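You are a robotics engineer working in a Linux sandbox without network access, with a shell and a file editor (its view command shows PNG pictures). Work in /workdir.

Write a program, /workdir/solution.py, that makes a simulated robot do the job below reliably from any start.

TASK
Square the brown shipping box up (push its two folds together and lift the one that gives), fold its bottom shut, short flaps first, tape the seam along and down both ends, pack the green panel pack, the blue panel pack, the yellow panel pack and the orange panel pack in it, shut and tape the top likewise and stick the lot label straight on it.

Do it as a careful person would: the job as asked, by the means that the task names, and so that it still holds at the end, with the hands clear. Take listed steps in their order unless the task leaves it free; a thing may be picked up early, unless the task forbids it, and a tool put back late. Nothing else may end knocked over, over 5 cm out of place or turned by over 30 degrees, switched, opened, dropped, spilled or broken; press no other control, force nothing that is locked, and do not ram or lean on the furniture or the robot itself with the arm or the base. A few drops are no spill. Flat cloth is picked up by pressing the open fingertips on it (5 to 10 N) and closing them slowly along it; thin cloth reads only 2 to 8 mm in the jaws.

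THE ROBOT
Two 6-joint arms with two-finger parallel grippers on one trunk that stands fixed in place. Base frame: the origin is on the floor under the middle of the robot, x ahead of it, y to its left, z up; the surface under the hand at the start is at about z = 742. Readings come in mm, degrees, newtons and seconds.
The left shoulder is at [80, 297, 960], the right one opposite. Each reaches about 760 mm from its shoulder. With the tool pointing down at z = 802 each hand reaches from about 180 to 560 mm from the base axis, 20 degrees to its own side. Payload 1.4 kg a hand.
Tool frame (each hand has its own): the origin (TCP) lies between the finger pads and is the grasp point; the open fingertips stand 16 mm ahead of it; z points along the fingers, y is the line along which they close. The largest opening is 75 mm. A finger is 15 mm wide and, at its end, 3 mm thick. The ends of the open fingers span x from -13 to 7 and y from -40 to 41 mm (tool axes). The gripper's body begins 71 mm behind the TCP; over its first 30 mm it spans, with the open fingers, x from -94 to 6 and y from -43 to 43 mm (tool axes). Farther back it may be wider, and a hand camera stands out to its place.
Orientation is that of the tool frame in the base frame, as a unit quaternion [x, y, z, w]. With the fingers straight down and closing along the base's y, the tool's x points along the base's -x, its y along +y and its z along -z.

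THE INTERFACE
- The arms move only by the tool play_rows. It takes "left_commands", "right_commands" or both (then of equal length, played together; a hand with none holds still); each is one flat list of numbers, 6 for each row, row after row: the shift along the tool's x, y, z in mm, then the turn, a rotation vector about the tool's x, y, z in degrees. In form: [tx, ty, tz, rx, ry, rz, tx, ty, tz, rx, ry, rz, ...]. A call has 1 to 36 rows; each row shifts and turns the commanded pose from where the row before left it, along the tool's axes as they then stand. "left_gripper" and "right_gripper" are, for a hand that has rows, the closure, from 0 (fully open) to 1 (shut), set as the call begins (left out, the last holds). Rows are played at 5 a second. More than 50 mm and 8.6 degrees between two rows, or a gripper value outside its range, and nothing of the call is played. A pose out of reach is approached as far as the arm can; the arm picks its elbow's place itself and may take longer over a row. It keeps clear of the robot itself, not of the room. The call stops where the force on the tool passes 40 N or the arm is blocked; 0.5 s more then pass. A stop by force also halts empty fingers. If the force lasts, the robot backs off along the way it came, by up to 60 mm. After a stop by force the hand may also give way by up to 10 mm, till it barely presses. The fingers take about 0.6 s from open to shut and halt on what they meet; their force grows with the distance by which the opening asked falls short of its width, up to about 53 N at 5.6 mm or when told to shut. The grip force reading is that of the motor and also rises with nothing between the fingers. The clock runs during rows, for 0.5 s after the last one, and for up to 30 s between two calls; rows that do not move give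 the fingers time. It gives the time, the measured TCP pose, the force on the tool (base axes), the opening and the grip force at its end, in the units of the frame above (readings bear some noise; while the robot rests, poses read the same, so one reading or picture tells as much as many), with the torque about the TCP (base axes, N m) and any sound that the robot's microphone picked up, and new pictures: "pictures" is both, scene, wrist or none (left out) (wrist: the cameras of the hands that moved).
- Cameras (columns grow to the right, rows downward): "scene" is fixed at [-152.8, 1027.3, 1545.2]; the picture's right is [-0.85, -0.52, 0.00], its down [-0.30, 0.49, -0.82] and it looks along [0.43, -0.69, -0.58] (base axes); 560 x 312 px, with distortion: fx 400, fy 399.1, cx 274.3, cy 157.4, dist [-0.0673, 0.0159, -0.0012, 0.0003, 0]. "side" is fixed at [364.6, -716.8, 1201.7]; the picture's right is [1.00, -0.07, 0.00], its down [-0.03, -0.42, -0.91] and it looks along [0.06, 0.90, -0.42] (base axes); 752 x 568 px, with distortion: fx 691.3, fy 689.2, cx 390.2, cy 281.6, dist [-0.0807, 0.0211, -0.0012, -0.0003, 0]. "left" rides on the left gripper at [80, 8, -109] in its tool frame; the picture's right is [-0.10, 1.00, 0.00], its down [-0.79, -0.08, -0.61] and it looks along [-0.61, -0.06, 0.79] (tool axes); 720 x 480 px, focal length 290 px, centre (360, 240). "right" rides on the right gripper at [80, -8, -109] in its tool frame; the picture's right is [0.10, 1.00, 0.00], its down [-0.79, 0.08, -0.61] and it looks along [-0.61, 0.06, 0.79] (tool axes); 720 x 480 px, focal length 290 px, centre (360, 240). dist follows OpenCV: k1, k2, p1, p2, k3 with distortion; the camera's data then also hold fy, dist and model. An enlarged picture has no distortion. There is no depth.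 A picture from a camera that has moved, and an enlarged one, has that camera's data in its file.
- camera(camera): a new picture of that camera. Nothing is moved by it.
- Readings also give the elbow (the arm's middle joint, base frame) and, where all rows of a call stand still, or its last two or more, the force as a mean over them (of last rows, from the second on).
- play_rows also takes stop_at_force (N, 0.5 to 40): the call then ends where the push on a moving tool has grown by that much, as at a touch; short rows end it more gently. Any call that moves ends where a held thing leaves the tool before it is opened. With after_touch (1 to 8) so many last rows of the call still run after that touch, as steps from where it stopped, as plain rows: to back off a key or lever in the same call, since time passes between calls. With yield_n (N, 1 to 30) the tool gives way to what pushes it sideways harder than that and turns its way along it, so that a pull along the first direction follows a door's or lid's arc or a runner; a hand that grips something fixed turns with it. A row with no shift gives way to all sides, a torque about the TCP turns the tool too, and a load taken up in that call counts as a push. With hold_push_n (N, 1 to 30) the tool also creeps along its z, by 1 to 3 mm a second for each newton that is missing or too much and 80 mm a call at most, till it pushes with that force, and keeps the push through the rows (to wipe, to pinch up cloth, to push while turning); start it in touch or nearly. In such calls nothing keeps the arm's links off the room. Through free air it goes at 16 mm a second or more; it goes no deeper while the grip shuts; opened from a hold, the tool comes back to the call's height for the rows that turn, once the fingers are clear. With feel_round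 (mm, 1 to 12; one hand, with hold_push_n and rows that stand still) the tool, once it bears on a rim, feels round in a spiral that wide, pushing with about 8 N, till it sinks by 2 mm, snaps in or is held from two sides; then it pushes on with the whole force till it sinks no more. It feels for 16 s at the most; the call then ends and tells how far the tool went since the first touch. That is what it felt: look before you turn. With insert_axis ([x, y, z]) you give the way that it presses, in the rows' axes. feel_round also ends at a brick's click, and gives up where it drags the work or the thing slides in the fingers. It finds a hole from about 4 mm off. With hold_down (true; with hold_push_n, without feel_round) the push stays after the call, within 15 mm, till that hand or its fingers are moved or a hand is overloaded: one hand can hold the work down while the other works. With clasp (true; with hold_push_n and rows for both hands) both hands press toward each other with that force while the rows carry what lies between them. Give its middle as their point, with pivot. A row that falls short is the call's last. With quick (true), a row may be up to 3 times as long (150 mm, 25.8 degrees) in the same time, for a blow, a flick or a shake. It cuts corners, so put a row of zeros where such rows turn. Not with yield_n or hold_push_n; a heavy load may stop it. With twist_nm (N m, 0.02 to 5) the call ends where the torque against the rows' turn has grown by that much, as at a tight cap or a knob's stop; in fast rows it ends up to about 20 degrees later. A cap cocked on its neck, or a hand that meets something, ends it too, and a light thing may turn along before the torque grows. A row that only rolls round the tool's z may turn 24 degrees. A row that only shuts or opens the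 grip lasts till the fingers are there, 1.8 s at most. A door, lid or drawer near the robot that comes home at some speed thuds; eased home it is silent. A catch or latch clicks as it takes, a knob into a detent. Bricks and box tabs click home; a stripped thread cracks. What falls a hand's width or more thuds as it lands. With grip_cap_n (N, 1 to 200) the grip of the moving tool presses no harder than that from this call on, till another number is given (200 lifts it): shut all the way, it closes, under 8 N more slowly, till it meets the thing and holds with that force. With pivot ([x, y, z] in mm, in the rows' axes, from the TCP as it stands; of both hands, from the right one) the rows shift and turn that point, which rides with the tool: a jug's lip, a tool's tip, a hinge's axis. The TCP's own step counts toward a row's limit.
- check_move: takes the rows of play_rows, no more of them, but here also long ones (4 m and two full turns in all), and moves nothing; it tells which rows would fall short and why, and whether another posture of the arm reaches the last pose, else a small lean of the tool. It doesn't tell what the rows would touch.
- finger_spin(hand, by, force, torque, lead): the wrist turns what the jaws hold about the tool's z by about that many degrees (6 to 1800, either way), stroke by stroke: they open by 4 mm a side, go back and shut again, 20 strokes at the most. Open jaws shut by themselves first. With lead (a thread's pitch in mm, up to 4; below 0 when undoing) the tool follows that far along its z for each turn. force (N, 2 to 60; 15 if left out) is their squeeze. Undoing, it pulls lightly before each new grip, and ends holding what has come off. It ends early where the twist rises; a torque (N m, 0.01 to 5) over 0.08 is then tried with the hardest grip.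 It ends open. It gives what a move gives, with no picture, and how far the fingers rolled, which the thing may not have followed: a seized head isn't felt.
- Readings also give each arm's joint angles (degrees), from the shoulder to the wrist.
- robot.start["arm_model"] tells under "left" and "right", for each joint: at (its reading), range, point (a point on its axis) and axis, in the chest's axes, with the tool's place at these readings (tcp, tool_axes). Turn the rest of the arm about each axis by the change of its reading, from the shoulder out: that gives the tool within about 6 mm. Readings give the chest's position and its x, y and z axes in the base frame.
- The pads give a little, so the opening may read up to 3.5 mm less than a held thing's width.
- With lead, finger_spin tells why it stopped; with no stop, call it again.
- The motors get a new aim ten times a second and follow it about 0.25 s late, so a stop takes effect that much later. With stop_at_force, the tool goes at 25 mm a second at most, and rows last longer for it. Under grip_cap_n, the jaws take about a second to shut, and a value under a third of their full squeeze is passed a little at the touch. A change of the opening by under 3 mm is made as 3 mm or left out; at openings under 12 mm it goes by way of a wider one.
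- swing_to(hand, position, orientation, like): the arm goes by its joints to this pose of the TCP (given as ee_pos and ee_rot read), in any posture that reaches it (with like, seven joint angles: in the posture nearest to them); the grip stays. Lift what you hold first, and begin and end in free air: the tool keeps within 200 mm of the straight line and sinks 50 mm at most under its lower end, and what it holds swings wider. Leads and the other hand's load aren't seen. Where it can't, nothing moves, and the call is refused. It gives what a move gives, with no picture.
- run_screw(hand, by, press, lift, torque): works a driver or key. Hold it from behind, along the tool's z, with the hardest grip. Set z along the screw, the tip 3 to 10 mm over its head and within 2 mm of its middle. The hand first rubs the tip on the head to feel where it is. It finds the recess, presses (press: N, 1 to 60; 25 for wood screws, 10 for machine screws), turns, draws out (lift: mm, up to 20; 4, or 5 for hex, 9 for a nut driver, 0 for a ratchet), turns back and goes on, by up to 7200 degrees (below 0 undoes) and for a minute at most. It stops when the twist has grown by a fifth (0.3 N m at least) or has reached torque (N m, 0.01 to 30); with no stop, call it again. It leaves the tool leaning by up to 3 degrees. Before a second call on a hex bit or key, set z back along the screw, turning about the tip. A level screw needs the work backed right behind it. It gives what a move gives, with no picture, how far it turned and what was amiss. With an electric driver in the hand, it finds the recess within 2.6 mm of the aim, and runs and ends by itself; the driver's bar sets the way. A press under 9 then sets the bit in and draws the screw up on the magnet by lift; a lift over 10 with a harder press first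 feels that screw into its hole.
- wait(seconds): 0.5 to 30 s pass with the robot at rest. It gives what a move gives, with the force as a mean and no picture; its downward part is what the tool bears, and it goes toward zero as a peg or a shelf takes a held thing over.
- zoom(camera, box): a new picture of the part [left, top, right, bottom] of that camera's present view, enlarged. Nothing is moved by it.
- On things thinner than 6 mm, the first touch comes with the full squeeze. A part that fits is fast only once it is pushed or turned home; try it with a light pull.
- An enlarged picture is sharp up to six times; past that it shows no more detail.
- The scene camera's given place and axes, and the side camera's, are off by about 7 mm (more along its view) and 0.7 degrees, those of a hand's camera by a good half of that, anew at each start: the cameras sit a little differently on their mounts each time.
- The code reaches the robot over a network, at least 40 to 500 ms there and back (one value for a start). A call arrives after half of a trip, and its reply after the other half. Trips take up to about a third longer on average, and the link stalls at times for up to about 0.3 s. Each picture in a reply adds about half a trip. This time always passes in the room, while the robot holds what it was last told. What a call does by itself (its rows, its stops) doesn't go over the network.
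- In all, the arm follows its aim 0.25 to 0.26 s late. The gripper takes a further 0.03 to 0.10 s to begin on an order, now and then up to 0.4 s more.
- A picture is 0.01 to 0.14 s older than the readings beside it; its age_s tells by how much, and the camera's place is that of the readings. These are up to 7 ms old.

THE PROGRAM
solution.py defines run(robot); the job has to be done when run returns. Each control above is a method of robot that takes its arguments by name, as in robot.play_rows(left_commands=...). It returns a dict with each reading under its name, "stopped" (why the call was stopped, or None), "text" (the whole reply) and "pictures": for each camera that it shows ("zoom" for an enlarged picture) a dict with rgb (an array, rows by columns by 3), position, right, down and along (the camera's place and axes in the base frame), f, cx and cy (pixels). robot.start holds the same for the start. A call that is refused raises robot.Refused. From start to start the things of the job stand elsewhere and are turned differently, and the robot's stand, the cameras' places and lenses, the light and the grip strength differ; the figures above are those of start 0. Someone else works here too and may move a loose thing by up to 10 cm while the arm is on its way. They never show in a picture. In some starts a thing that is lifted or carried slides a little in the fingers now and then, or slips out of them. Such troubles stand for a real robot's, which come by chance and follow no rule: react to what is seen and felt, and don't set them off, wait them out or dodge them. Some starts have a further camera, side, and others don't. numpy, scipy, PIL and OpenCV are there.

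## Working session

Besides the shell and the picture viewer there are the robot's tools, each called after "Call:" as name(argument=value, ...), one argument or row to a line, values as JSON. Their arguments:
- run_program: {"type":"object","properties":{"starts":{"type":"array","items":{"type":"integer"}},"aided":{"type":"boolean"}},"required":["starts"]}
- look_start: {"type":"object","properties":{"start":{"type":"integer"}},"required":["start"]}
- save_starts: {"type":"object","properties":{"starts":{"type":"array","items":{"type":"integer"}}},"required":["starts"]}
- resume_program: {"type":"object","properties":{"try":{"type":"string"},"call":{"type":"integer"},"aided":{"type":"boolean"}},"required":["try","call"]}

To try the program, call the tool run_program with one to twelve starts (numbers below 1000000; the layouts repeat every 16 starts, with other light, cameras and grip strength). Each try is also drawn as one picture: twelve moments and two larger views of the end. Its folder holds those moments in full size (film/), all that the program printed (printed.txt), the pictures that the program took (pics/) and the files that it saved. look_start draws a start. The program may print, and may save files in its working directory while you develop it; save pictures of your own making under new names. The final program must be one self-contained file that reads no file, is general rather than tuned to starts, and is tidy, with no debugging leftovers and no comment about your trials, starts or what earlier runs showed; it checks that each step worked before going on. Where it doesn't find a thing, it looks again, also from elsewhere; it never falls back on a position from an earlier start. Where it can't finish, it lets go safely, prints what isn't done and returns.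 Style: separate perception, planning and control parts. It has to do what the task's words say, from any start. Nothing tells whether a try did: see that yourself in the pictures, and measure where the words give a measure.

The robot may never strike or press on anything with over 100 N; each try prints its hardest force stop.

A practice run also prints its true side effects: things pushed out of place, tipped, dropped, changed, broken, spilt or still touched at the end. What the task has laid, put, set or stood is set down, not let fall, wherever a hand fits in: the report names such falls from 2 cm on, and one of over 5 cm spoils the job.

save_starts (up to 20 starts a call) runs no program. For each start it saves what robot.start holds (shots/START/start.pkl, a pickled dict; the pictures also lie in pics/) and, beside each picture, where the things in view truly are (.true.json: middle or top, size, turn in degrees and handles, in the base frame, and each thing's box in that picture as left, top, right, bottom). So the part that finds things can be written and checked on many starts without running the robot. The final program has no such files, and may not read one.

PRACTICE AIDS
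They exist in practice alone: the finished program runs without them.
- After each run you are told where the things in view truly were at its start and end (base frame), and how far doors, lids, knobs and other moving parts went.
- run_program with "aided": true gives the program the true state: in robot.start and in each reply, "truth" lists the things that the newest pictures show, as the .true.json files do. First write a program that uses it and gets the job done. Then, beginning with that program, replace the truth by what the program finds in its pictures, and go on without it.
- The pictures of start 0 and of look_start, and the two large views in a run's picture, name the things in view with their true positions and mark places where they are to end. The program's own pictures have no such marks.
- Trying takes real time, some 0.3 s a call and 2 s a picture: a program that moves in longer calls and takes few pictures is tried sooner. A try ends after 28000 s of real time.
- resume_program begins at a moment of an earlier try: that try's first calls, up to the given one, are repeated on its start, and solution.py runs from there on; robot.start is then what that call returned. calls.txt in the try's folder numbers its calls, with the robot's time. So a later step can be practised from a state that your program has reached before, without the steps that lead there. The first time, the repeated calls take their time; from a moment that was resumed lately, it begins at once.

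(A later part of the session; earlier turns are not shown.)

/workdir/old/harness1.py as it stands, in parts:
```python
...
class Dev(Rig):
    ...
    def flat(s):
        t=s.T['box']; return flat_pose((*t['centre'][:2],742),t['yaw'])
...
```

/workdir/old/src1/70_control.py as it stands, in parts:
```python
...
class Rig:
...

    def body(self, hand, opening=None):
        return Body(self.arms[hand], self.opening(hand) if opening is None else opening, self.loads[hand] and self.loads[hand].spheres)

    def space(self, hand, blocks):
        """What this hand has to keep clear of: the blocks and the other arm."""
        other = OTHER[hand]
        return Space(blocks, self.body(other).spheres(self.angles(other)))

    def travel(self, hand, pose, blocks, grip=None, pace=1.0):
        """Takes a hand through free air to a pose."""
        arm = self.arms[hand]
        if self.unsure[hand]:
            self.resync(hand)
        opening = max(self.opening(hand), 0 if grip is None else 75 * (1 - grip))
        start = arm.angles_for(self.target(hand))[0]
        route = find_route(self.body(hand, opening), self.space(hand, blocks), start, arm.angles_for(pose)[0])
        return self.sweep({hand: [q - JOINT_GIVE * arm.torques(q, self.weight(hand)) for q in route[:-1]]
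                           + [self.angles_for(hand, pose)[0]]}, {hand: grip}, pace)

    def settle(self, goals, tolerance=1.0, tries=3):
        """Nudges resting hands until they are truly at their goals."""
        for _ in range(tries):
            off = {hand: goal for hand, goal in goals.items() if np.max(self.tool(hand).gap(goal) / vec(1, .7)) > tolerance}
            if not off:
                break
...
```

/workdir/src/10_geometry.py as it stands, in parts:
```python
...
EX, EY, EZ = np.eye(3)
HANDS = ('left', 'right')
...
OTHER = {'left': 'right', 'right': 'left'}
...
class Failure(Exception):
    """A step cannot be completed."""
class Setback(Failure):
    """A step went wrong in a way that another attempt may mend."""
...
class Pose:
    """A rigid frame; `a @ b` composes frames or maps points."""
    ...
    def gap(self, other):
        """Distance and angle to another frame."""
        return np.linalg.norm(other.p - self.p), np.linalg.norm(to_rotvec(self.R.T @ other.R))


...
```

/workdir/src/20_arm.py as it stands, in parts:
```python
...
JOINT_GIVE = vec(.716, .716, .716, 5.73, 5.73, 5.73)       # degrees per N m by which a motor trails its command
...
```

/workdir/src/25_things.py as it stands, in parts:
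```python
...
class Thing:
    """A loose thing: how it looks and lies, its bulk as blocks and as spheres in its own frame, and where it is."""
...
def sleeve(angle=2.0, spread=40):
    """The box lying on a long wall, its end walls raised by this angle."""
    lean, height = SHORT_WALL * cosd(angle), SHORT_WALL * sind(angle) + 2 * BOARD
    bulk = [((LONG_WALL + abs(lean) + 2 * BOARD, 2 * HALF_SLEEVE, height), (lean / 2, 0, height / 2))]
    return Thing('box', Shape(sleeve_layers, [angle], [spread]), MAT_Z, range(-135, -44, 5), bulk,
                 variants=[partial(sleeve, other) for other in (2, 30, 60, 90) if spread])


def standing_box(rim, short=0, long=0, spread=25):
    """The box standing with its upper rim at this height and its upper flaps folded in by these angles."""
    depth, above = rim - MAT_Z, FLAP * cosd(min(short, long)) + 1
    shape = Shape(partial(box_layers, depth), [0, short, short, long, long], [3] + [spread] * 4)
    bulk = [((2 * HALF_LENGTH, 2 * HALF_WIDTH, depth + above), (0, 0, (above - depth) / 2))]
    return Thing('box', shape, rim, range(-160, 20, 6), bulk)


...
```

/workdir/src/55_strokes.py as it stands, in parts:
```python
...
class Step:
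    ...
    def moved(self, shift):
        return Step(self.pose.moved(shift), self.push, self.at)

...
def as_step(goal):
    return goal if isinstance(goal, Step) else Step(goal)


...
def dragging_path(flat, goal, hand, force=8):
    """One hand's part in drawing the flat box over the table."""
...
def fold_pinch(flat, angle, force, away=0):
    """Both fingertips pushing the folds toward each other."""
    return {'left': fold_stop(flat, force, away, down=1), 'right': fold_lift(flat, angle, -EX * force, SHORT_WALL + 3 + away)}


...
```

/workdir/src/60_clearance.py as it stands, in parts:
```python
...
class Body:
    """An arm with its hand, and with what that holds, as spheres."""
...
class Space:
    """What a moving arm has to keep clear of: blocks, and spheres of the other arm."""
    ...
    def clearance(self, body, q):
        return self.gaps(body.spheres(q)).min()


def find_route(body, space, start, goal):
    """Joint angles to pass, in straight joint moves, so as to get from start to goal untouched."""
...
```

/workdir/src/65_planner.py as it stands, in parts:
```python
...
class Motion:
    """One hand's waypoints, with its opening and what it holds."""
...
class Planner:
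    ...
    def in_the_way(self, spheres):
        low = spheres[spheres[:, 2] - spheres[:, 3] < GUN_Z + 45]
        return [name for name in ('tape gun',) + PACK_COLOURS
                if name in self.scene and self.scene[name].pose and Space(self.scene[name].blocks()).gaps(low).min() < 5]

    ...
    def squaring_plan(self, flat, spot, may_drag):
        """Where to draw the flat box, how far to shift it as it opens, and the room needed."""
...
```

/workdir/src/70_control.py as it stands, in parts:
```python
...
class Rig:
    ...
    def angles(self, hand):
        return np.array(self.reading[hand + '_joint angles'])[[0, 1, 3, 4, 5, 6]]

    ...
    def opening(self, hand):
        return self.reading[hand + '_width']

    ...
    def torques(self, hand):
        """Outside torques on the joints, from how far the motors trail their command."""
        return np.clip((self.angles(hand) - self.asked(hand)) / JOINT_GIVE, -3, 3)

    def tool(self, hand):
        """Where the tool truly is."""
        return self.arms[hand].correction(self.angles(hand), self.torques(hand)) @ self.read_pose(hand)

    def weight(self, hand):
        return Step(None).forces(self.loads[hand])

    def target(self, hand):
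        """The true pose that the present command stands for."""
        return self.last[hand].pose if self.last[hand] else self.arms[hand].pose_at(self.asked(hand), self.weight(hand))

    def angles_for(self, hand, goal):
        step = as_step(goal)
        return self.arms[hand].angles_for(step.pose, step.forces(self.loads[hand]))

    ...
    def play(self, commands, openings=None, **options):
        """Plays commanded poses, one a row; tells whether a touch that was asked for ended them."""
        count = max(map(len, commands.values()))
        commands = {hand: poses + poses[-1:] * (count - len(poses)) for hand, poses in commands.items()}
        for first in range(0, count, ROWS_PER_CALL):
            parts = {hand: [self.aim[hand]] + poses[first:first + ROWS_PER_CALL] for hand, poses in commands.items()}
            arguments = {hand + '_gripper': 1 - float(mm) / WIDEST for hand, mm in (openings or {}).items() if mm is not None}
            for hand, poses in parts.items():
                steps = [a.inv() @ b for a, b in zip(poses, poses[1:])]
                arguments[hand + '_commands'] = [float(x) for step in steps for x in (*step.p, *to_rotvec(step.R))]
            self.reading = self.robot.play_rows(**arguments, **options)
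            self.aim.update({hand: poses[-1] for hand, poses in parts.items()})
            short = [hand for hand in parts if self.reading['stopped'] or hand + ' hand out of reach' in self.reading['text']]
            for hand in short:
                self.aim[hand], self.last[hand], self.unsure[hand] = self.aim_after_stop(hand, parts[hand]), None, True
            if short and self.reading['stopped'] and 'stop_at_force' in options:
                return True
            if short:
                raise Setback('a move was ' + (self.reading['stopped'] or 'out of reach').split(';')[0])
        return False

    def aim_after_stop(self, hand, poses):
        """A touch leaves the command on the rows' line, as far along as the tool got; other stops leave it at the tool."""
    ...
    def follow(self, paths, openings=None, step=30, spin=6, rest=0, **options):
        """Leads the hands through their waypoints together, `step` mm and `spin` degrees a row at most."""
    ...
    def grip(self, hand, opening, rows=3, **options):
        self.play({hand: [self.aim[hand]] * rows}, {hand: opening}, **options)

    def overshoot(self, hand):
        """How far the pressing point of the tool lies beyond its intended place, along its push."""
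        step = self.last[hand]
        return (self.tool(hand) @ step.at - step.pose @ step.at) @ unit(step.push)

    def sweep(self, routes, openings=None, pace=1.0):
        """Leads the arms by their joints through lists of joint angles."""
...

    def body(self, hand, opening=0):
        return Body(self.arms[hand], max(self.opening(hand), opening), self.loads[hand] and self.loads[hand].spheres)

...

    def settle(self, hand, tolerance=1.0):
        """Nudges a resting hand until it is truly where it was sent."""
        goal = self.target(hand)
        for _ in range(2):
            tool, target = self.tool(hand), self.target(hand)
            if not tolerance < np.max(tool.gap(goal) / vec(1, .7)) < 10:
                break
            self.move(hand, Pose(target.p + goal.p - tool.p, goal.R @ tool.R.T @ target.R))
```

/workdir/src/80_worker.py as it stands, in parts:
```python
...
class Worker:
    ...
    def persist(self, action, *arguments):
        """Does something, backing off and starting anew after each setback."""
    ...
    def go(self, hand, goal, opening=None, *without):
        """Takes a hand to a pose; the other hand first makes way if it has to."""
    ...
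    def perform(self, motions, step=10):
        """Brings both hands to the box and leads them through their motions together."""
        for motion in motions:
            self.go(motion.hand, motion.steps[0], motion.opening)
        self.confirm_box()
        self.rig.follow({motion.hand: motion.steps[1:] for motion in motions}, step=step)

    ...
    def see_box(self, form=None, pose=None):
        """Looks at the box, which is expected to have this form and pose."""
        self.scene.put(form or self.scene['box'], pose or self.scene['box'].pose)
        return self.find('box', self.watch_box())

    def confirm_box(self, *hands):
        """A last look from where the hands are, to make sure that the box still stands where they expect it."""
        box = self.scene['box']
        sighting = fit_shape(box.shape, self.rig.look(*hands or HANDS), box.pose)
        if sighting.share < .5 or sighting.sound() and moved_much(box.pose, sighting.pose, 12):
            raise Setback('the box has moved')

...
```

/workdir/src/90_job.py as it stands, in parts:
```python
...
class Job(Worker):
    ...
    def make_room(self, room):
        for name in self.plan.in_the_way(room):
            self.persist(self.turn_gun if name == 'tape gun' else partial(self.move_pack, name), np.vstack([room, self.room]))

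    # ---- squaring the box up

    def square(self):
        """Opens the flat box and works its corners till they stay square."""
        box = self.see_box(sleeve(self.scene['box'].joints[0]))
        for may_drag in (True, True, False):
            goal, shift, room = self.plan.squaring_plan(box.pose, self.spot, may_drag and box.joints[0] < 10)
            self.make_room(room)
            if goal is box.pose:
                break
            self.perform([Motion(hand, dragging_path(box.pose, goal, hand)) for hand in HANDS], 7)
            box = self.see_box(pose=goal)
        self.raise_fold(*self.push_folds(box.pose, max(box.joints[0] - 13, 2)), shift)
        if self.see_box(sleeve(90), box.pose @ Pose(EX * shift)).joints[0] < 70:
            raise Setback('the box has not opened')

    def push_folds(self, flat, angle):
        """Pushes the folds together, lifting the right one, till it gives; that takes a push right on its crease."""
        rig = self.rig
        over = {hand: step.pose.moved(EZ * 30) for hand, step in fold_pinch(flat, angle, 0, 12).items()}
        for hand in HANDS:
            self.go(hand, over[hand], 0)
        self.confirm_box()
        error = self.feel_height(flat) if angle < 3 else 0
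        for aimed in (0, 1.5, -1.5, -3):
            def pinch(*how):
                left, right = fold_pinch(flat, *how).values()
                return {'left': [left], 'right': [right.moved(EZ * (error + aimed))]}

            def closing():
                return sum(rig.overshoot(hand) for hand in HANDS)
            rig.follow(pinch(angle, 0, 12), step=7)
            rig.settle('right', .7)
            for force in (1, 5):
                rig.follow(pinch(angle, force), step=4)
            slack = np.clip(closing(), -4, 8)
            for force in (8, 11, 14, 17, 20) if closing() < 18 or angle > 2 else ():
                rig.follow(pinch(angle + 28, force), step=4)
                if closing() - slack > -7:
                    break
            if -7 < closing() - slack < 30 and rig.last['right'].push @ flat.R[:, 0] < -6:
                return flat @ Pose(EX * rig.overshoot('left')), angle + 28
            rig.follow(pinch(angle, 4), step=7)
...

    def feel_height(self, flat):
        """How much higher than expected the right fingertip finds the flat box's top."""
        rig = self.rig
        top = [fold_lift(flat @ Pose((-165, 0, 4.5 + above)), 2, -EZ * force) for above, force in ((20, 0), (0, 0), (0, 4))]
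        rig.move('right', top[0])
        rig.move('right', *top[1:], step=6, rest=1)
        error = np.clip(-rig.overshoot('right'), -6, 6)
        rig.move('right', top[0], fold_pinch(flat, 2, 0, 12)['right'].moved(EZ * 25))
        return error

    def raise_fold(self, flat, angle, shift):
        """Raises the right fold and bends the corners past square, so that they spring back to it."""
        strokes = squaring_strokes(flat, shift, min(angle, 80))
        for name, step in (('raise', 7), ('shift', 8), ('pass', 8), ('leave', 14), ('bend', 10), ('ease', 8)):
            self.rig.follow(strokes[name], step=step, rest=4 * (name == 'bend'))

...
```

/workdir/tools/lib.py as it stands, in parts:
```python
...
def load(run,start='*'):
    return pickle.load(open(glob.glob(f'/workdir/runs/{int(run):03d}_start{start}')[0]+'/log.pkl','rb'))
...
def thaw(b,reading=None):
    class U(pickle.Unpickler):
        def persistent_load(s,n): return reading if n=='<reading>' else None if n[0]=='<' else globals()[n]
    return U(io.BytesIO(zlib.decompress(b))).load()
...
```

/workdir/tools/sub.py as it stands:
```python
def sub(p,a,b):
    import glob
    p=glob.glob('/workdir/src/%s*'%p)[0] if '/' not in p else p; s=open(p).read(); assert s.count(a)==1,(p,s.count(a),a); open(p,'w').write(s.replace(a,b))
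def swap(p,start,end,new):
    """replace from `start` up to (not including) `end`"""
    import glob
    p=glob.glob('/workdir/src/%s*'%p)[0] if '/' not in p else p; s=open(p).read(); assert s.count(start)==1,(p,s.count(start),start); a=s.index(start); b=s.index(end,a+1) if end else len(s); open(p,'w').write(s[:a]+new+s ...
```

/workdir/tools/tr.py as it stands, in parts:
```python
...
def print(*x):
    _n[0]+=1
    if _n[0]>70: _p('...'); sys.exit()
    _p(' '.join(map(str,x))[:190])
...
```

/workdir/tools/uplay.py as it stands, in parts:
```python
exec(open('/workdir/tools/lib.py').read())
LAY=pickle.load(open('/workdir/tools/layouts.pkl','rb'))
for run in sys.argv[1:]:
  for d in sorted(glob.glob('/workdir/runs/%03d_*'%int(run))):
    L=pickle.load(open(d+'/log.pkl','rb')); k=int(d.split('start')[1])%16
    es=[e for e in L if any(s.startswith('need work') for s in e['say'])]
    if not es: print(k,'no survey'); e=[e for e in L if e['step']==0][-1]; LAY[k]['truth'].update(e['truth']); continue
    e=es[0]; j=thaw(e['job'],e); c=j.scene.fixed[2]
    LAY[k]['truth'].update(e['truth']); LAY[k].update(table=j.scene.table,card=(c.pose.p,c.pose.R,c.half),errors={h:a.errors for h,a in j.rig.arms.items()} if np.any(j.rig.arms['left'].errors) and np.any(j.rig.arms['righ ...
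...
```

```bash
cd /workdir; cat > /tmp/p1.py <<'EOF'
exec(open('/workdir/tools/sub.py').read())
swap('70','    def body(self, hand, opening=0):','    def settle(', '''    def body(self, hand, opening=None):
        return Body(self.arms[hand], self.opening(hand) if opening is None else opening, self.loads[hand] and self.loads[hand].spheres)

    def spheres(self, hand):
        return self.body(hand).spheres(self.angles(hand))

    def travel(self, hand, goal, blocks, opening=None):
        """Takes a hand through free air to a pose, clear of the blocks and of the other arm."""
        arm, pose, space = self.arms[hand], as_step(goal).pose, Space(blocks, self.spheres(OTHER[hand]))
        ends = arm.angles_for(self.target(hand))[0], arm.angles_for(pose)[0]
        before = self.opening(hand)
        after = before if opening is None else opening
        tight = abs(after - before) > 8 and min(space.clearance(self.body(hand, max(before, after)), q) for q in ends) < 12
        if tight and after < before:
            self.grip(hand, after, 2)
        route = find_route(self.body(hand, min(before, after) if tight else max(before, after)), space, *ends)
        route = [q - JOINT_GIVE * arm.torques(q, self.weight(hand)) for q in route[:-1]] + [self.angles_for(hand, pose)[0]]
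        self.sweep({hand: route}, None if tight else {hand: opening}, .7 if self.loads[hand] else 1)
        if self.tool(hand).gap(pose)[0] > 25:
            raise Setback('something holds the %s arm back' % hand)
        if tight and after > before:
            self.grip(hand, after, 2)

''')
sub('70','''            if short and self.reading['stopped'] and 'stop_at_force' in options:
''','''            if 'left the tool' in (self.reading['stopped'] or ''):
                self.loads.update(dict.fromkeys(parts))
            if short and self.reading['stopped'] and 'stop_at_force' in options:
''')
sub('90','''        for name in self.plan.in_the_way(room):
            self.persist(self.turn_gun if name == 'tape gun' else partial(self.move_pack, name), np.vstack([room, self.room]))
''','''        for name in self.plan.in_the_way(room):
            self.persist(self.turn_gun if name == 'tape gun' else partial(self.move_pack, name), np.vstack([room, self.room]))
''')
sub('90','for aimed in (0, 1.5, -1.5, -3):','for aimed in (-1.3, -2.8, 0, -1.3):')
EOF
python3 /tmp/p1.py; python3 tools/tr.py 67 33 @1 @1 -t box,yellow,orange,green,blue | cut -c1-220 | head -70
```

```text
38 73s survey>look_around>look R   box(466,70,744)y-109 t0 w2 B0/-0/0/0 T0/-0/0/0 yellow(259,-202,761)y96 t2 orange(400,-230,760)y170 t0 green(342,334,760)y-118 t0 blue(492,295,760)y-14 t0
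       see box [465.1  68.9 740.1] -109.6 [2.] share 0.91 doubt 0.24
       see tape gun [ 326.9 -374.4  769.7] -9.7 [] share 0.96 doubt 0.34
       see lot label [505.4 410.9 812.8] -90.0 [] share 0.99 doubt 0.69
       see green [341.7 334.5 778.1] 61.8 [] share 0.98 doubt 0.42
       see blue [491.7 295.4 776.9] 167.0 [] share 0.97 doubt 0.53
       see yellow [ 256.  -203.7  781.6] 95.7 [] share 0.98 doubt 0.54
       see orange [ 397.8 -230.8  779.5] 169.6 [] share 0.88 doubt 0.61
       see box [465.2  69.1 742. ] -109.5 [2.] share 0.9 doubt 0.22
       see tape gun [ 327.  -374.5  771.7] -9.7 [] share 0.96 doubt 0.34
       see lot label [505.9 411.1 814.4] -90.0 [] share 0.99 doubt 0.69
       see green [341.9 334.6 779.9] 61.8 [] share 0.98 doubt 0.42
       see blue [491.9 295.5 778.6] 167.0 [] share 0.97 doubt 0.52
       see yellow [ 256.2 -203.9  782.7] 95.7 [] share 0.97 doubt 0.59
       see orange [ 397.9 -230.9  781.4] 169.7 [] share 0.89 doubt 0.6
       need work on the box 11.71
       STEP 1 square the box up
42 84s square>see_box>watch_box    
       see box [464.   69.4 742.2] -109.1 [2.] share 0.98 doubt 0.71 | need grip the orange pack 9.65
45 92s move_pack>take_pack>take    
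       see orange [ 398.1 -230.8  779.6] 169.7 [] share 1.0 doubt 1.13
49 99s take_pack>take>grip R   box(466,70,744)y-109 t0 w2 B0/-0/0/0 T0/-0/0/0 yellow(259,-202,761)y96 t2 orange(400,-229,760)y170 t0 green(342,334,760)y-118 t0 blue(492,295,760)y-14 t0
50 102s move_pack>take_pack>take R   box(466,70,744)y-109 t0 w2 B0/-0/0/0 T0/-0/0/0 yellow(259,-202,761)y96 t2 orange(394,-225,760)y169 t0 green(342,334,760)y-118 t0 blue(492,295,760)y-14 t0
       PRINT Trying again: a move was stopped in row 7 (right hand): the held thing left the tool.
51 104s square>make_room>back_off LR   
       need put the orange aside 20.0
55 107s move_pack>set_down>check_load    
       conf [ 343.4 -280.7  836.1] 139.6 [] share 0.2 doubt 5.81 | load [ 4.  0. -4.] [ 35.5  14.9 173.8]
62 116s make_room>move_pack>set_down    
       see orange [ 393.1 -225.8  779.8] -10.9 [] share 1.0 doubt 1.32
66 121s square>perform>confirm_box    
       conf [464.8  72.3 743.1] -109.7 [2.] share 0.91 doubt 0.59
67 129s square>perform LR   box(431,91,744)y-86 t0 w2 B0/-0/0/0 T0/-0/0/0 yellow(259,-202,761)y96 t2 orange(394,-225,760)y169 t0 green(342,334,760)y-118 t0 blue(492,295,760)y-14 t0
72 134s square>see_box>watch_box    
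       see box [427.4  93.2 742.3] -86.7 [2.4] share 0.97 doubt 0.62 | need grip the blue pack 5.16
75 138s move_pack>take_pack>take    
       see blue [490.5 294.6 780.6] 166.2 [] share 1.0 doubt 1.22
79 145s take_pack>take>grip L   box(431,91,744)y-86 t0 w2 B0/-0/0/0 T0/-0/0/0 yellow(259,-202,761)y96 t2 orange(394,-225,760)y169 t0 green(342,334,760)y-118 t0 blue(493,295,760)y-13 t0
80 147s move_pack>take_pack>take L   box(431,91,744)y-86 t0 w2 B0/-0/0/0 T0/-0/0/0 yellow(259,-202,761)y96 t2 orange(394,-225,760)y169 t0 green(342,334,760)y-118 t0 blue(486,295,813)y-13 t1
       need put the blue aside 20.0
81 151s set_down>go>travel L   box(431,91,744)y-86 t0 w2 B0/-0/0/0 T0/-0/0/0 yellow(259,-202,761)y96 t2 orange(394,-225,760)y169 t0 green(342,334,760)y-118 t0 blue(556,281,822)y-92 t1
83 152s move_pack>set_down>check_load    
       conf [554.7 279.7 839.2] 88.1 [] share 0.61 doubt 2.43 | load [ 5.3 -0.2 -4.3] [  1.4   0.1 179.8]
84 154s make_room>move_pack>set_down L   box(431,91,744)y-86 t0 w2 B0/-0/0/0 T0/-0/0/0 yellow(259,-202,761)y96 t2 orange(394,-225,760)y169 t0 green(342,334,760)y-118 t0 blue(558,282,777)y-92
85 156s make_room>move_pack>set_down L   box(431,91,744)y-86 t0 w2 B0/-0/0/0 T0/-0/0/0 yellow(259,-202,761)y96 t2 orange(394,-225,760)y169 t0 green(342,334,760)y-118 t0 blue(557,282,767)y-92
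86 156s set_down>release>shift L   box(431,91,744)y-86 t0 w2 B0/-0/0/0 T0/-0/0/0 yellow(259,-202,761)y96 t2 orange(394,-225,760)y169 t0 green(342,334,760)y-118 t0 blue(556,282,764)y-92 t0
87 158s set_down>release>grip L   box(431,91,744)y-86 t0 w2 B0/-0/0/0 T0/-0/0/0 yellow(259,-202,761)y96 t2 orange(394,-225,760)y169 t0 green(342,334,760)y-118 t0 blue(556,282,761)y-92 t1
90 160s make_room>move_pack>set_down    
       see blue [554.3 281.8 779.9] 88.4 [] share 0.91 doubt 1.21
94 168s square>push_folds>confirm_box    
       conf [426.8  92.1 744. ] -86.2 [1.6] share 0.94 doubt 0.81
96 173s square>push_folds>feel_height R   
       ov right -0.8
100 180s square>push_folds LR   box(431,93,744)y-87 t0 w2 B0/-0/0/0 T0/-0/0/0 yellow(259,-202,761)y96 t2 orange(394,-225,760)y169 t0 green(342,334,760)y-118 t0 blue(556,282,761)y-92 t1
101 182s square>push_folds LR   box(431,95,744)y-87 t0 w2 B0/-0/0/0 T0/-0/0/0 yellow(259,-202,761)y96 t2 orange(394,-225,760)y169 t0 green(342,334,760)y-118 t0 blue(556,282,761)y-92 t1
       overshoot left 0.11
       overshoot right 4.61
       overshoot left 0.11
       overshoot right 4.61
102 186s square>push_folds LR   box(431,71,744)y-85 t0 w2 B0/0/0/0 T0/-0/0/0 yellow(259,-202,761)y96 t2 orange(394,-225,760)y169 t0 green(342,334,760)y-118 t0 blue(556,282,761)y-92 t1
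       overshoot left 24.53
       overshoot right 36.39
       overshoot left 24.53
       overshoot right 36.39
104 192s square>push_folds LR   box(431,70,744)y-86 t0 w2 B0/0/0/0 T0/-0/0/0 yellow(259,-202,761)y96 t2 orange(394,-225,760)y169 t0 green(342,334,760)y-118 t0 blue(556,282,761)y-92 t1
106 193s square>push_folds>confirm_box    
       conf [427.1  70.6 744.1] -85.1 [1.4] share 0.99 doubt 0.78 | PRINT Trying again: the box has moved.
110 200s see_box>watch_box>look LR   box(431,70,744)y-86 t0 w2 B0/0/0/0 T0/-0/-0/0 yellow(259,-202,761)y96 t2 orange(394,-225,760)y169 t0 green(342,334,760)y-118 t0 blue(556,282,761)y-92 t1
111 200s square>see_box>watch_box    
       see box [428.2  73.1 741.8] -85.9 [2.4] share 0.96 doubt 0.61 | need grip the orange pack 8.62
```

```bash
cd /workdir; cat > /tmp/p2.py <<'EOF'
exec(open('/workdir/tools/sub.py').read())
sub('70','''            if 'left the tool' in (self.reading['stopped'] or ''):
                self.loads.update(dict.fromkeys(parts))
''','')
sub('70','''                self.aim[hand], self.last[hand], self.unsure[hand] = self.aim_after_stop(hand, parts[hand]), None, True
''','''                self.aim[hand], self.last[hand], self.unsure[hand] = self.aim_after_stop(hand, parts[hand]), None, True
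                if re.search(hand + ' hand.*left the tool', self.reading['stopped'] or ''):
                    self.loads[hand] = None
''')
swap('90','    def square(self):','    def feel_height(','''    def square(self):
        """Opens the flat box and works its corners till they stay square."""
        for aimed in (-1.3, -2.8, 0, -2, -.7, -3.5):
            box, shift = self.lay_sleeve_out()
            given = self.push_folds(box.pose, max(box.joints[0] - 13, 2), aimed)
            if given:
                break
        else:
            raise Failure('the folds do not give')
        self.raise_fold(*given, shift)
        if self.see_box(sleeve(90), box.pose @ Pose(EX * shift)).joints[0] < 70:
            raise Setback('the box has not opened')

    def lay_sleeve_out(self):
        """Draws the flat box to where both hands reach its folds, and clears the room round it."""
        box = self.see_box(sleeve(self.scene['box'].joints[0]))
        for may_drag in (True, True, False):
            goal, shift, room = self.plan.squaring_plan(box.pose, self.spot, may_drag and box.joints[0] < 10)
            self.make_room(room)
            if goal is box.pose:
                return box, shift
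            self.perform([Motion(hand, dragging_path(box.pose, goal, hand)) for hand in HANDS], 7)
            box = self.see_box(pose=goal)

    def push_folds(self, flat, angle, aimed):
        """Pushes the folds together, lifting the right one; gives the box's pose and angle if it yields."""
        rig = self.rig
        over = {hand: step.pose.moved(EZ * 30) for hand, step in fold_pinch(flat, angle, 0, 12).items()}
        for hand in HANDS:
            self.go(hand, over[hand], 0)
        self.confirm_box()
        height = aimed + (self.feel_height(flat) if angle < 3 else 0)

        def pinch(*how):
            left, right = fold_pinch(flat, *how).values()
            return {'left': [left], 'right': [right.moved(EZ * height)]}

        def closing():
            return sum(rig.overshoot(hand) for hand in HANDS)
        rig.follow(pinch(angle, 0, 12), step=7)
        rig.settle('right', .7)
        for force in (1, 5):
            rig.follow(pinch(angle, force), step=4)
        slack = np.clip(closing(), -4, 8)
        for force in (8, 11, 14, 17, 20) if closing() < 18 or angle > 2 else ():
            rig.follow(pinch(angle + 28, force), step=4)
            if closing() - slack > -7:
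                break
        if -7 < closing() - slack < 30 and rig.last['right'].push @ flat.R[:, 0] < -6:
            return flat @ Pose(EX * rig.overshoot('left')), angle + 28
        rig.follow(pinch(angle, 4), step=7)
        rig.follow({hand: [pinch(angle, 0)[hand][0], over[hand]] for hand in HANDS}, step=7)
        return None

''')
sub('25','''    return Thing('box', shape, rim, range(-160, 20, 6), bulk)
''','''    return Thing('box', shape, rim, range(-160, 20, 6), bulk,
                 variants=[partial(standing_box, rim, *flaps) for flaps in ((0, 0), (70, 48), (90, 90))])
''')
EOF
python3 /tmp/p2.py; cat > /tmp/u3.py <<'EOF'
exec(open('/workdir/tools/lib.py').read())
LAY=pickle.load(open('/workdir/tools/layouts.pkl','rb'))
L=load(67,35); e=L[-1]; j=thaw(e['job'],e); c=j.scene.fixed[2]
print(len(j.scene.fixed), j.scene.table is not None)
LAY[3]['truth'].update(e['truth']); LAY[3].update(table=j.scene.table,card=(c.pose.p,c.pose.R,c.half),errors={h:a.errors for h,a in j.rig.arms.items()},seen={n:(t.pose.p,t.pose.yaw) for n,t in j.scene.items()})
pickle.dump(LAY,open('/workdir/tools/layouts.pkl','wb'))
EOF
python3 /tmp/u3.py; sed -i "s/if not es: print(k,'no survey').*/if not es: es=[L[-1]]/" tools/uplay.py; ./build.py last=0
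```

```text
3 True
```

```bash
cd /workdir; ./build.py; timeout 300 python3 tools/dry.py 0 2>&1 | tail -8
```

```text
[115] ARMS TOUCH -5 fold_long fold_bottom
[197] ARMS TOUCH -7 move pack
[198] ARMS TOUCH -7 move settle
[213] Trying again: there is no room or reach to reach into the box.
[217] Trying again: there is no room or reach to reach into the box.
[221] EXC step 7 Setback('there is no room or reach to reach into the box')
[221] ['persist:1643', 'pack:2048', 'way_in:2047', 'w:2238', 'need:1218']
   cpu 12
```

Call:
run_program(
  starts=[41,42,43,44,46],
  aided=true,
)

```text
start 41: the program ran to its end; ended at 271 s after 150 calls; force stops 0; side effects: none; picture: runs/068_start41/film.png
truly, at the start (base frame, mm): brown shipping box middle [378.0, 112.0, 744.0], turned -80.0 degrees; green panel pack middle [378.0, 298.0, 760.0], turned 1.0 degrees; brown shipping box inside top [334.0, 104.0, 820.0], turned -80.0 degrees; blue panel pack middle [230.0, 365.0, 760.0], turned -111.0 degrees; yellow panel pack middle [317.0, -218.0, 761.0], turned 102.0 degrees; orange panel pack middle [486.0, -202.0, 761.0], turned 139.0 degrees; lot label middle [366.0, 445.0, 815.0], turned -122.0 degrees; brown shipping box back bottom flap middle [318.0, -51.0, 753.0], turned to 0.0 degrees (shut 90.0, open 0.0); brown shipping box right bottom flap middle [328.0, -85.0, 746.0], turned to -0.0 degrees (shut 90.0, open 0.0); brown shipping box back wall middle [405.0, -35.0, 753.0], turned to 178.0 degrees (shut 90.0, open 0.0); brown shipping box front bottom flap middle [290.0, 96.0, 744.0], turned to 0.0 degrees (shut 90.0, open 0.0); brown shipping box right wall middle [412.0, -70.0, 746.0], turned to 2.0 degrees (shut 90.0, open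 0.0); brown shipping box left bottom flap middle [288.0, 131.0, 750.0], turned to 0.0 degrees (shut 90.0, open 0.0); brown shipping box left wall middle [371.0, 147.0, 750.0], turned to 2.0 degrees (shut 90.0, open 0.0); brown shipping box back top flap middle [492.0, -19.0, 753.0], turned to 0.0 degrees (shut 90.0, open 0.0); brown shipping box right top flap middle [495.0, -54.0, 746.0], turned to -0.0 degrees (shut 90.0, open 0.0)
truly, at the end (base frame, mm): brown shipping box middle [415.0, 156.0, 744.0], turned -83.0 degrees; green panel pack middle [373.0, 321.0, 760.0], turned 2.0 degrees; brown shipping box inside top [371.0, 150.0, 820.0], turned -83.0 degrees; blue panel pack middle [230.0, 365.0, 760.0], turned -111.0 degrees; yellow panel pack middle [262.0, -259.0, 760.0], turned 101.0 degrees; orange panel pack middle [399.0, -460.0, 760.0], turned 155.0 degrees; lot label middle [366.0, 445.0, 815.0], turned -122.0 degrees; brown shipping box back bottom flap middle [344.0, 4.0, 795.0], turned to 0.2 degrees (shut 90.0, open 0.0); brown shipping box back wall middle [432.0, 15.0, 796.0], turned to 161.4 degrees (shut 90.0, open 0.0); brown shipping box left bottom flap middle [326.0, 185.0, 772.0], turned to -0.0 degrees (shut 90.0, open 0.0); brown shipping box right bottom flap middle [353.0, -35.0, 768.0], turned to -0.2 degrees (shut 90.0, open 0.0); brown shipping box left wall middle [410.0, 195.0, 771.0], turned to 18.6 degrees (shut 90.0, open 0.0); brown shipping box right wall middle [437.0, -25.0, 768.0], turned to 18.6 degrees (shut 90.0, open 0.0); brown shipping box left top flap middle [495.0, 205.0, 771.0], turned to 0.1 degrees (shut 90.0, open 0.0); brown shipping box back top flap middle [520.0, 25.0, 795.0], turned to 0.1 degrees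 (shut 90.0, open 0.0); brown shipping box front bottom flap middle [327.0, 145.0, 744.0], turned to 0.9 degrees (shut 90.0, open 0.0)
truly, parts that move: brown shipping box back bottom flap turns from 90 (shut) to 0 (open) degrees: 0 at the start, 0 to 0.2 on the way, 0.2 at the end; brown shipping box right bottom flap turns from 90 (shut) to 0 (open) degrees: -0 at the start, -0.2 to -0 on the way, -0.2 at the end; brown shipping box back wall turns from 90 (shut) to 0 (open) degrees: 178 at the start, 118.7 to 178 on the way, 161.4 at the end; brown shipping box front bottom flap turns from 90 (shut) to 0 (open) degrees: 0 at the start, 0 to 0.9 on the way, 0.9 at the end; brown shipping box right wall turns from 90 (shut) to 0 (open) degrees: 2 at the start, 2 to 61.3 on the way, 18.6 at the end; brown shipping box left bottom flap turns from 90 (shut) to 0 (open) degrees: 0 at the start, 0 to 0 on the way, -0 at the end; brown shipping box left wall turns from 90 (shut) to 0 (open) degrees: 2 at the start, 2 to 61.3 on the way, 18.6 at the end; brown shipping box back top flap turns from 90 (shut) to 0 (open) degrees: 0 at the start, 0 to 0.1 on the way, 0.1 at the end
[136] Trying again: the box has not opened.
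[141] Trying again: there is no room or reach to grip the green pack.
[142] Trying again: there is no room or reach to grip the green pack.
[143] Trying again: there is no room or reach to grip the green pack.
[148] Trying again: there is no room or reach to grip the green pack.
[149] Trying again: there is no room or reach to grip the green pack.
[150] EXC step 1 Setback('there is no room or reach to grip the green pack')
[150] ['take_pack:1846', 'take:1742', '<lambda>:1846', 'w:2238', 'need:1218']

start 42: the program ran to its end; ended at 548 s after 268 calls; force stops 0; side effects: none; picture: runs/068_start42/film.png
truly, at the start (base frame, mm): green panel pack middle [336.0, 258.0, 761.0], turned 88.0 degrees; brown shipping box inside top [442.0, 83.0, 820.0], turned -81.0 degrees; blue panel pack middle [649.0, 292.0, 760.0], turned 0.0 degrees; yellow panel pack middle [384.0, -229.0, 761.0], turned -80.0 degrees; orange panel pack middle [565.0, -235.0, 760.0], turned 22.0 degrees; lot label middle [537.0, 397.0, 815.0], turned -48.0 degrees; brown shipping box back bottom flap middle [421.0, -71.0, 753.0], turned to 0.0 degrees (shut 90.0, open 0.0); brown shipping box front bottom flap middle [398.0, 77.0, 744.0], turned to 0.0 degrees (shut 90.0, open 0.0); brown shipping box right bottom flap middle [430.0, -106.0, 746.0], turned to -0.0 degrees (shut 90.0, open 0.0); brown shipping box left bottom flap middle [396.0, 112.0, 750.0], turned to 0.0 degrees (shut 90.0, open 0.0); brown shipping box back wall middle [509.0, -58.0, 753.0], turned to 178.0 degrees (shut 90.0, open 0.0); brown shipping box right wall middle [514.0, -93.0, 746.0], turned to 2.0 degrees (shut 90.0, open 0.0); brown shipping box left wall middle [480.0, 125.0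, 750.0], turned to 2.0 degrees (shut 90.0, open 0.0); brown shipping box back top flap middle [596.0, -44.0, 753.0], turned to 0.0 degrees (shut 90.0, open 0.0); brown shipping box left top flap middle [564.0, 138.0, 750.0], turned to 0.0 degrees (shut 90.0, open 0.0); brown shipping box right top flap middle [598.0, -80.0, 746.0], turned to -0.0 degrees (shut 90.0, open 0.0)
truly, at the end (base frame, mm): brown shipping box middle [411.0, 205.0, 744.0], turned -80.0 degrees; green panel pack middle [369.0, 505.0, 760.0], turned 78.0 degrees; brown shipping box inside top [367.0, 198.0, 820.0], turned -80.0 degrees; blue panel pack middle [649.0, 292.0, 760.0], turned 0.0 degrees; yellow panel pack middle [364.0, -276.0, 760.0], turned -86.0 degrees; orange panel pack middle [565.0, -235.0, 760.0], turned 22.0 degrees; lot label middle [537.0, 397.0, 815.0], turned -48.0 degrees; brown shipping box left wall middle [404.0, 247.0, 777.0], turned to 23.2 degrees (shut 90.0, open 0.0); brown shipping box right wall middle [442.0, 28.0, 774.0], turned to 23.2 degrees (shut 90.0, open 0.0); brown shipping box right bottom flap middle [359.0, 14.0, 773.0], turned to 0.0 degrees (shut 90.0, open 0.0); brown shipping box left top flap middle [487.0, 261.0, 777.0], turned to 0.1 degrees (shut 90.0, open 0.0); brown shipping box left bottom flap middle [320.0, 232.0, 777.0], turned to 0.6 degrees (shut 90.0, open 0.0); brown shipping box back wall middle [435.0, 70.0, 807.0], turned to 156.8 degrees (shut 90.0, open 0.0); brown shipping box right top flap middle [526.0, 43.0, 774.0], turned to 0.6 degrees (shut 90.0, open 0.0); brown shipping box back bottom flap middle [347.0, 54.0, 807.0], turned to 0.4 degrees (shut 90.0, open 0.0); brown shipping box back top flap middle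 [522.0, 85.0, 806.0], turned to 0.5 degrees (shut 90.0, open 0.0)
truly, parts that move: brown shipping box back bottom flap turns from 90 (shut) to 0 (open) degrees: 0 at the start, 0 to 0.4 on the way, 0.4 at the end; brown shipping box front bottom flap turns from 90 (shut) to 0 (open) degrees: 0 at the start, 0 to 0.4 on the way, 0.3 at the end; brown shipping box right bottom flap turns from 90 (shut) to 0 (open) degrees: -0 at the start, -0 to 0.1 on the way, 0 at the end; brown shipping box left bottom flap turns from 90 (shut) to 0 (open) degrees: 0 at the start, 0 to 0.6 on the way, 0.6 at the end; brown shipping box back wall turns from 90 (shut) to 0 (open) degrees: 178 at the start, 117.1 to 178 on the way, 156.8 at the end; brown shipping box right wall turns from 90 (shut) to 0 (open) degrees: 2 at the start, 2 to 62.9 on the way, 23.2 at the end; brown shipping box left wall turns from 90 (shut) to 0 (open) degrees: 2 at the start, 2 to 62.9 on the way, 23.2 at the end; brown shipping box back top flap turns from 90 (shut) to 0 (open) degrees: 0 at the start, 0 to 0.5 on the way, 0.5 at the end
[177] Trying again: the box has not opened.
[236] Trying again: there is no room or reach to grip the green pack.
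[237] Trying again: there is no room or reach to grip the green pack.
[238] Trying again: there is no room or reach to grip the green pack.
[268] EXC step 1 Setback('the box has moved')
[268] ['run:2261', 'persist:1643', 'square:1870', 'push_folds:1896', 'confirm_box:1733']

start 43: the program ran to its end; ended at 457 s after 244 calls; force stops 0; side effects: none; picture: runs/068_start43/film.png
truly, at the start (base frame, mm): brown shipping box middle [466.0, 58.0, 744.0], turned -82.0 degrees; green panel pack middle [588.0, 227.0, 761.0], turned 160.0 degrees; brown shipping box inside top [421.0, 52.0, 820.0], turned -82.0 degrees; blue panel pack middle [382.0, 225.0, 761.0], turned -95.0 degrees; yellow panel pack middle [414.0, -270.0, 761.0], turned -153.0 degrees; orange panel pack middle [543.0, -287.0, 760.0], turned 8.0 degrees; lot label middle [452.0, 391.0, 815.0], turned -83.0 degrees; brown shipping box left bottom flap middle [376.0, 81.0, 750.0], turned to 0.0 degrees (shut 90.0, open 0.0); brown shipping box left wall middle [461.0, 93.0, 750.0], turned to 2.0 degrees (shut 90.0, open 0.0); brown shipping box front bottom flap middle [378.0, 45.0, 744.0], turned to 0.0 degrees (shut 90.0, open 0.0); brown shipping box back bottom flap middle [399.0, -103.0, 753.0], turned to 0.0 degrees (shut 90.0, open 0.0); label feeder middle [490.0, 396.0, 777.0], turned -83.0 degrees; brown shipping box right bottom flap middle [407.0, -137.0, 746.0], turned to -0.0 degrees (shut 90.0, open 0.0); brown shipping box left top flap middle [545.0, 105.0, 750.0], turned to 0.0 degrees (shut 90.0, open 0.0); brown shipping box front top flap middle [553.0, 70.0, 744.0], turned to 0.0 degrees (shut 90.0, open 0.0); brown shipping box back wall middle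 [487.0, -90.0, 753.0], turned to 178.0 degrees (shut 90.0, open 0.0)
truly, at the end (base frame, mm): brown shipping box middle [227.0, -73.0, 854.0], turned -60.0 degrees; green panel pack middle [589.0, 227.0, 761.0], turned 161.0 degrees; brown shipping box inside top [286.0, -35.0, 908.0], turned -60.0 degrees; blue panel pack middle [382.0, 225.0, 761.0], turned -95.0 degrees; yellow panel pack middle [401.0, -338.0, 760.0], turned 173.0 degrees; orange panel pack middle [543.0, -287.0, 760.0], turned 8.0 degrees; lot label middle [452.0, 391.0, 815.0], turned -83.0 degrees; brown shipping box right bottom flap middle [327.0, -101.0, 910.0], turned to 97.4 degrees (shut 90.0, open 0.0); brown shipping box front bottom flap middle [232.0, -64.0, 939.0], turned to 31.2 degrees (shut 90.0, open 0.0); brown shipping box right wall middle [350.0, -134.0, 870.0], turned to 87.4 degrees (shut 90.0, open 0.0); brown shipping box left wall middle [238.0, 60.0, 858.0], turned to 87.4 degrees (shut 90.0, open 0.0); brown shipping box left bottom flap middle [250.0, 26.0, 900.0], turned to 98.9 degrees (shut 90.0, open 0.0); brown shipping box back bottom flap middle [342.0, -7.0, 959.0], turned to 13.9 degrees (shut 90.0, open 0.0); brown shipping box right top flap middle [361.0, -132.0, 786.0], turned to 1.3 degrees (shut 90.0, open 0.0); brown shipping box back wall middle [361.0, -2.0, 874.0], turned to 92.6 degrees (shut 90.0, open 0.0); brown shipping box left top flap middle [250.0, 60.0, 774.0], turned to 0.6 degrees (shut 90.0, open 0.0)
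truly, parts that move: brown shipping box left bottom flap turns from 90 (shut) to 0 (open) degrees: 0 at the start, 0 to 170.2 on the way, 98.9 at the end; brown shipping box left wall turns from 90 (shut) to 0 (open) degrees: 2 at the start, 2 to 135 on the way, 87.4 at the end; brown shipping box front bottom flap turns from 90 (shut) to 0 (open) degrees: 0 at the start, 0 to 56.9 on the way, 31.2 at the end; brown shipping box back bottom flap turns from 90 (shut) to 0 (open) degrees: 0 at the start, 0 to 39.3 on the way, 13.9 at the end; brown shipping box right bottom flap turns from 90 (shut) to 0 (open) degrees: -0 at the start, -0 to 170.4 on the way, 97.4 at the end; brown shipping box left top flap turns from 90 (shut) to 0 (open) degrees: 0 at the start, 0 to 0.6 on the way, 0.6 at the end; brown shipping box front top flap turns from 90 (shut) to 0 (open) degrees: 0 at the start, 0 to 2.7 on the way, 0.6 at the end; brown shipping box back wall turns from 90 (shut) to 0 (open) degrees: 178 at the start, 45 to 178 on the way, 92.6 at the end
[176] Trying again: a long flap has not stayed folded.
[244] EXC step 3 Failure('the box is not to be seen')
[244] ['persist:1643', 'fold_bottom:2009', 'let_flaps_go:1997', 'see_box:1726', 'find:1711']

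start 44: the program ran to its end; ended at 1176 s after 576 calls; force stops 1, the hardest at 49 N; side effects: lot carton front top is still touched; picture: runs/068_start44/film.png
truly, at the start (base frame, mm): brown shipping box middle [527.0, 34.0, 744.0], turned -84.0 degrees; green panel pack middle [349.0, 292.0, 760.0], turned 102.0 degrees; brown shipping box inside top [483.0, 29.0, 820.0], turned -84.0 degrees; blue panel pack middle [572.0, 258.0, 760.0], turned 172.0 degrees; yellow panel pack middle [340.0, -277.0, 761.0], turned -80.0 degrees; orange panel pack middle [516.0, -301.0, 761.0], turned -119.0 degrees; lot label middle [495.0, 386.0, 815.0], turned -100.0 degrees; label feeder middle [533.0, 380.0, 777.0], turned -100.0 degrees; brown shipping box left bottom flap middle [439.0, 60.0, 750.0], turned to 0.0 degrees (shut 90.0, open 0.0); brown shipping box back bottom flap middle [454.0, -124.0, 753.0], turned to 0.0 degrees (shut 90.0, open 0.0); brown shipping box front bottom flap middle [439.0, 25.0, 744.0], turned to 0.0 degrees (shut 90.0, open 0.0); brown shipping box right bottom flap middle [462.0, -159.0, 746.0], turned to -0.0 degrees (shut 90.0, open 0.0); brown shipping box left wall middle [523.0, 69.0, 750.0], turned to 2.0 degrees (shut 90.0, open 0.0); brown shipping box back wall middle [543.0, -115.0, 753.0], turned to 178.0 degrees (shut 90.0, open 0.0); brown shipping box left top flap middle [608.0, 78.0, 750.0], turned to 0.0 degrees (shut 90.0, open 0.0); brown shipping box right wall middle [546.0, -150.0, 746.0], turned to 2.0 degrees (shut 90.0, open 0.0)
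truly, at the end (base frame, mm): brown shipping box middle [465.0, 50.0, 794.0], turned -50.0 degrees; green panel pack middle [431.0, 22.0, 769.0], turned 129.0 degrees; brown shipping box inside top [406.0, 1.0, 750.0], turned -50.0 degrees; blue panel pack middle [381.0, -15.0, 768.0], turned 130.0 degrees; yellow panel pack middle [423.0, 34.0, 809.0], turned 129.0 degrees; orange panel pack middle [375.0, -12.0, 808.0], turned -50.0 degrees; lot label middle [411.0, 462.0, 740.0], turned 17.0 degrees; brown shipping box front top flap middle [436.0, 25.0, 845.0], turned to 90.3 degrees (shut 90.0, open 0.0); brown shipping box left top flap middle [362.0, 56.0, 841.0], turned to 90.0 degrees (shut 90.0, open 0.0); brown shipping box back top flap middle [381.0, -29.0, 845.0], turned to 90.3 degrees (shut 90.0, open 0.0); brown shipping box left wall middle [336.0, 84.0, 794.0], turned to 87.4 degrees (shut 90.0, open 0.0); brown shipping box front bottom flap middle [436.0, 25.0, 744.0], turned to 90.0 degrees (shut 90.0, open 0.0); brown shipping box left bottom flap middle [362.0, 56.0, 747.0], turned to 89.7 degrees (shut 90.0, open 0.0); brown shipping box right top flap middle [454.0, -59.0, 839.0], turned to 92.5 degrees (shut 90.0, open 0.0); brown shipping box back wall middle [351.0, -54.0, 794.0], turned to 92.6 degrees (shut 90.0, open 0.0); brown shipping box back bottom flap middle [381.0, -29.0, 744.0], turned to 90.0 degrees (shut 90.0, open 0.0)
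truly, parts that move: brown shipping box left bottom flap turns from 90 (shut) to 0 (open) degrees: 0 at the start, 0 to 168 on the way, 89.7 at the end; brown shipping box back bottom flap turns from 90 (shut) to 0 (open) degrees: 0 at the start, 0 to 90.4 on the way, 90 at the end; brown shipping box front bottom flap turns from 90 (shut) to 0 (open) degrees: 0 at the start, 0 to 90.3 on the way, 90 at the end; brown shipping box right bottom flap turns from 90 (shut) to 0 (open) degrees: -0 at the start, -0 to 170 on the way, 89.7 at the end; brown shipping box left wall turns from 90 (shut) to 0 (open) degrees: 2 at the start, 2 to 135 on the way, 87.4 at the end; brown shipping box back wall turns from 90 (shut) to 0 (open) degrees: 178 at the start, 45 to 178 on the way, 92.6 at the end; brown shipping box left top flap turns from 90 (shut) to 0 (open) degrees: 0 at the start, -1.9 to 98.4 on the way, 90 at the end; brown shipping box right wall turns from 90 (shut) to 0 (open) degrees: 2 at the start, 2 to 135 on the way, 87.4 at the end
[281] Trying again: a move was out of reach.
[357] Trying again: a move was out of reach.
[528] Trying again: there is no room or reach to press the label on.
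[540] Trying again: a move was stopped in row 5 (left hand): the force on the tool passed its limit at 49 N (the readings are from after
[576] EXC step 13 Setback('there is no room or reach to press the label on')
[576] ['persist:1643', 'label:2135', 'stick_label:2160', 'w:2238', 'need:1218']

start 46: the program ran to its end; ended at 972 s after 482 calls; force stops 0; side effects: none; picture: runs/068_start46/film.png
truly, at the start (base frame, mm): brown shipping box middle [438.0, -23.0, 744.0], turned -88.0 degrees; green panel pack middle [441.0, 373.0, 760.0], turned -5.0 degrees; brown shipping box inside top [393.0, -24.0, 820.0], turned -88.0 degrees; blue panel pack middle [459.0, 195.0, 760.0], turned 31.0 degrees; yellow panel pack middle [414.0, -341.0, 760.0], turned -29.0 degrees; orange panel pack middle [530.0, -349.0, 760.0], turned -29.0 degrees; lot label middle [544.0, 323.0, 815.0], turned -84.0 degrees; brown shipping box back bottom flap middle [354.0, -175.0, 753.0], turned to 0.0 degrees (shut 90.0, open 0.0); brown shipping box right bottom flap middle [359.0, -210.0, 746.0], turned to -0.0 degrees (shut 90.0, open 0.0); brown shipping box front bottom flap middle [349.0, -25.0, 744.0], turned to 0.0 degrees (shut 90.0, open 0.0); brown shipping box back wall middle [443.0, -172.0, 753.0], turned to 178.0 degrees (shut 90.0, open 0.0); brown shipping box left bottom flap middle [352.0, 10.0, 750.0], turned to 0.0 degrees (shut 90.0, open 0.0); brown shipping box right wall middle [444.0, -208.0, 746.0], turned to 2.0 degrees (shut 90.0, open 0.0); brown shipping box left wall middle [437.0, 12.0, 750.0], turned to 2.0 degrees (shut 90.0, open 0.0); brown shipping box back top flap middle [532.0, -170.0, 753.0], turned to 0.0 degrees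 (shut 90.0, open 0.0); brown shipping box right top flap middle [529.0, -205.0, 746.0], turned to -0.0 degrees (shut 90.0, open 0.0)
truly, at the end (base frame, mm): brown shipping box middle [402.0, 18.0, 794.0], turned -90.0 degrees; green panel pack middle [359.0, 16.0, 769.0], turned -91.0 degrees; brown shipping box inside top [325.0, 18.0, 750.0], turned -90.0 degrees; blue panel pack middle [298.0, 12.0, 769.0], turned -87.0 degrees; yellow panel pack middle [360.0, 35.0, 809.0], turned 90.0 degrees; orange panel pack middle [296.0, 32.0, 809.0], turned 90.0 degrees; lot label middle [544.0, 323.0, 815.0], turned -84.0 degrees; brown shipping box left top flap middle [327.0, 88.0, 842.0], turned to 88.0 degrees (shut 90.0, open 0.0); brown shipping box left wall middle [326.0, 127.0, 794.0], turned to 87.4 degrees (shut 90.0, open 0.0); brown shipping box right top flap middle [323.0, -59.0, 839.0], turned to 92.6 degrees (shut 90.0, open 0.0); brown shipping box right wall middle [325.0, -97.0, 794.0], turned to 87.4 degrees (shut 90.0, open 0.0); brown shipping box back top flap middle [277.0, 12.0, 870.0], turned to 49.4 degrees (shut 90.0, open 0.0); brown shipping box front top flap middle [389.0, 18.0, 881.0], turned to 19.8 degrees (shut 90.0, open 0.0); brown shipping box left bottom flap middle [327.0, 88.0, 747.0], turned to 89.8 degrees (shut 90.0, open 0.0); brown shipping box back wall middle [248.0, 12.0, 794.0], turned to 92.6 degrees (shut 90.0, open 0.0); brown shipping box right bottom flap middle [323.0, -59.0, 747.0], turned to 89.8 degrees (shut 90.0, open 0.0)
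truly, parts that move: brown shipping box back bottom flap turns from 90 (shut) to 0 (open) degrees: 0 at the start, 0 to 90.4 on the way, 90.1 at the end; brown shipping box right bottom flap turns from 90 (shut) to 0 (open) degrees: -0 at the start, -0 to 169.3 on the way, 89.8 at the end; brown shipping box front bottom flap turns from 90 (shut) to 0 (open) degrees: 0 at the start, 0 to 90.4 on the way, 90.1 at the end; brown shipping box back wall turns from 90 (shut) to 0 (open) degrees: 178 at the start, 45 to 178 on the way, 92.6 at the end; brown shipping box left bottom flap turns from 90 (shut) to 0 (open) degrees: 0 at the start, 0 to 169.9 on the way, 89.8 at the end; brown shipping box right wall turns from 90 (shut) to 0 (open) degrees: 2 at the start, 2 to 135 on the way, 87.4 at the end; brown shipping box left wall turns from 90 (shut) to 0 (open) degrees: 2 at the start, 2 to 135 on the way, 87.4 at the end; brown shipping box back top flap turns from 90 (shut) to 0 (open) degrees: 0 at the start, 0 to 90.4 on the way, 49.4 at the end
[429] Trying again: a long flap has not stayed folded.
[482] EXC step 10 Failure('the box is not to be seen')
[482] ['run:2261', 'persist:1643', 'fold_top:2015', 'see_box:1726', 'find:1711']
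```

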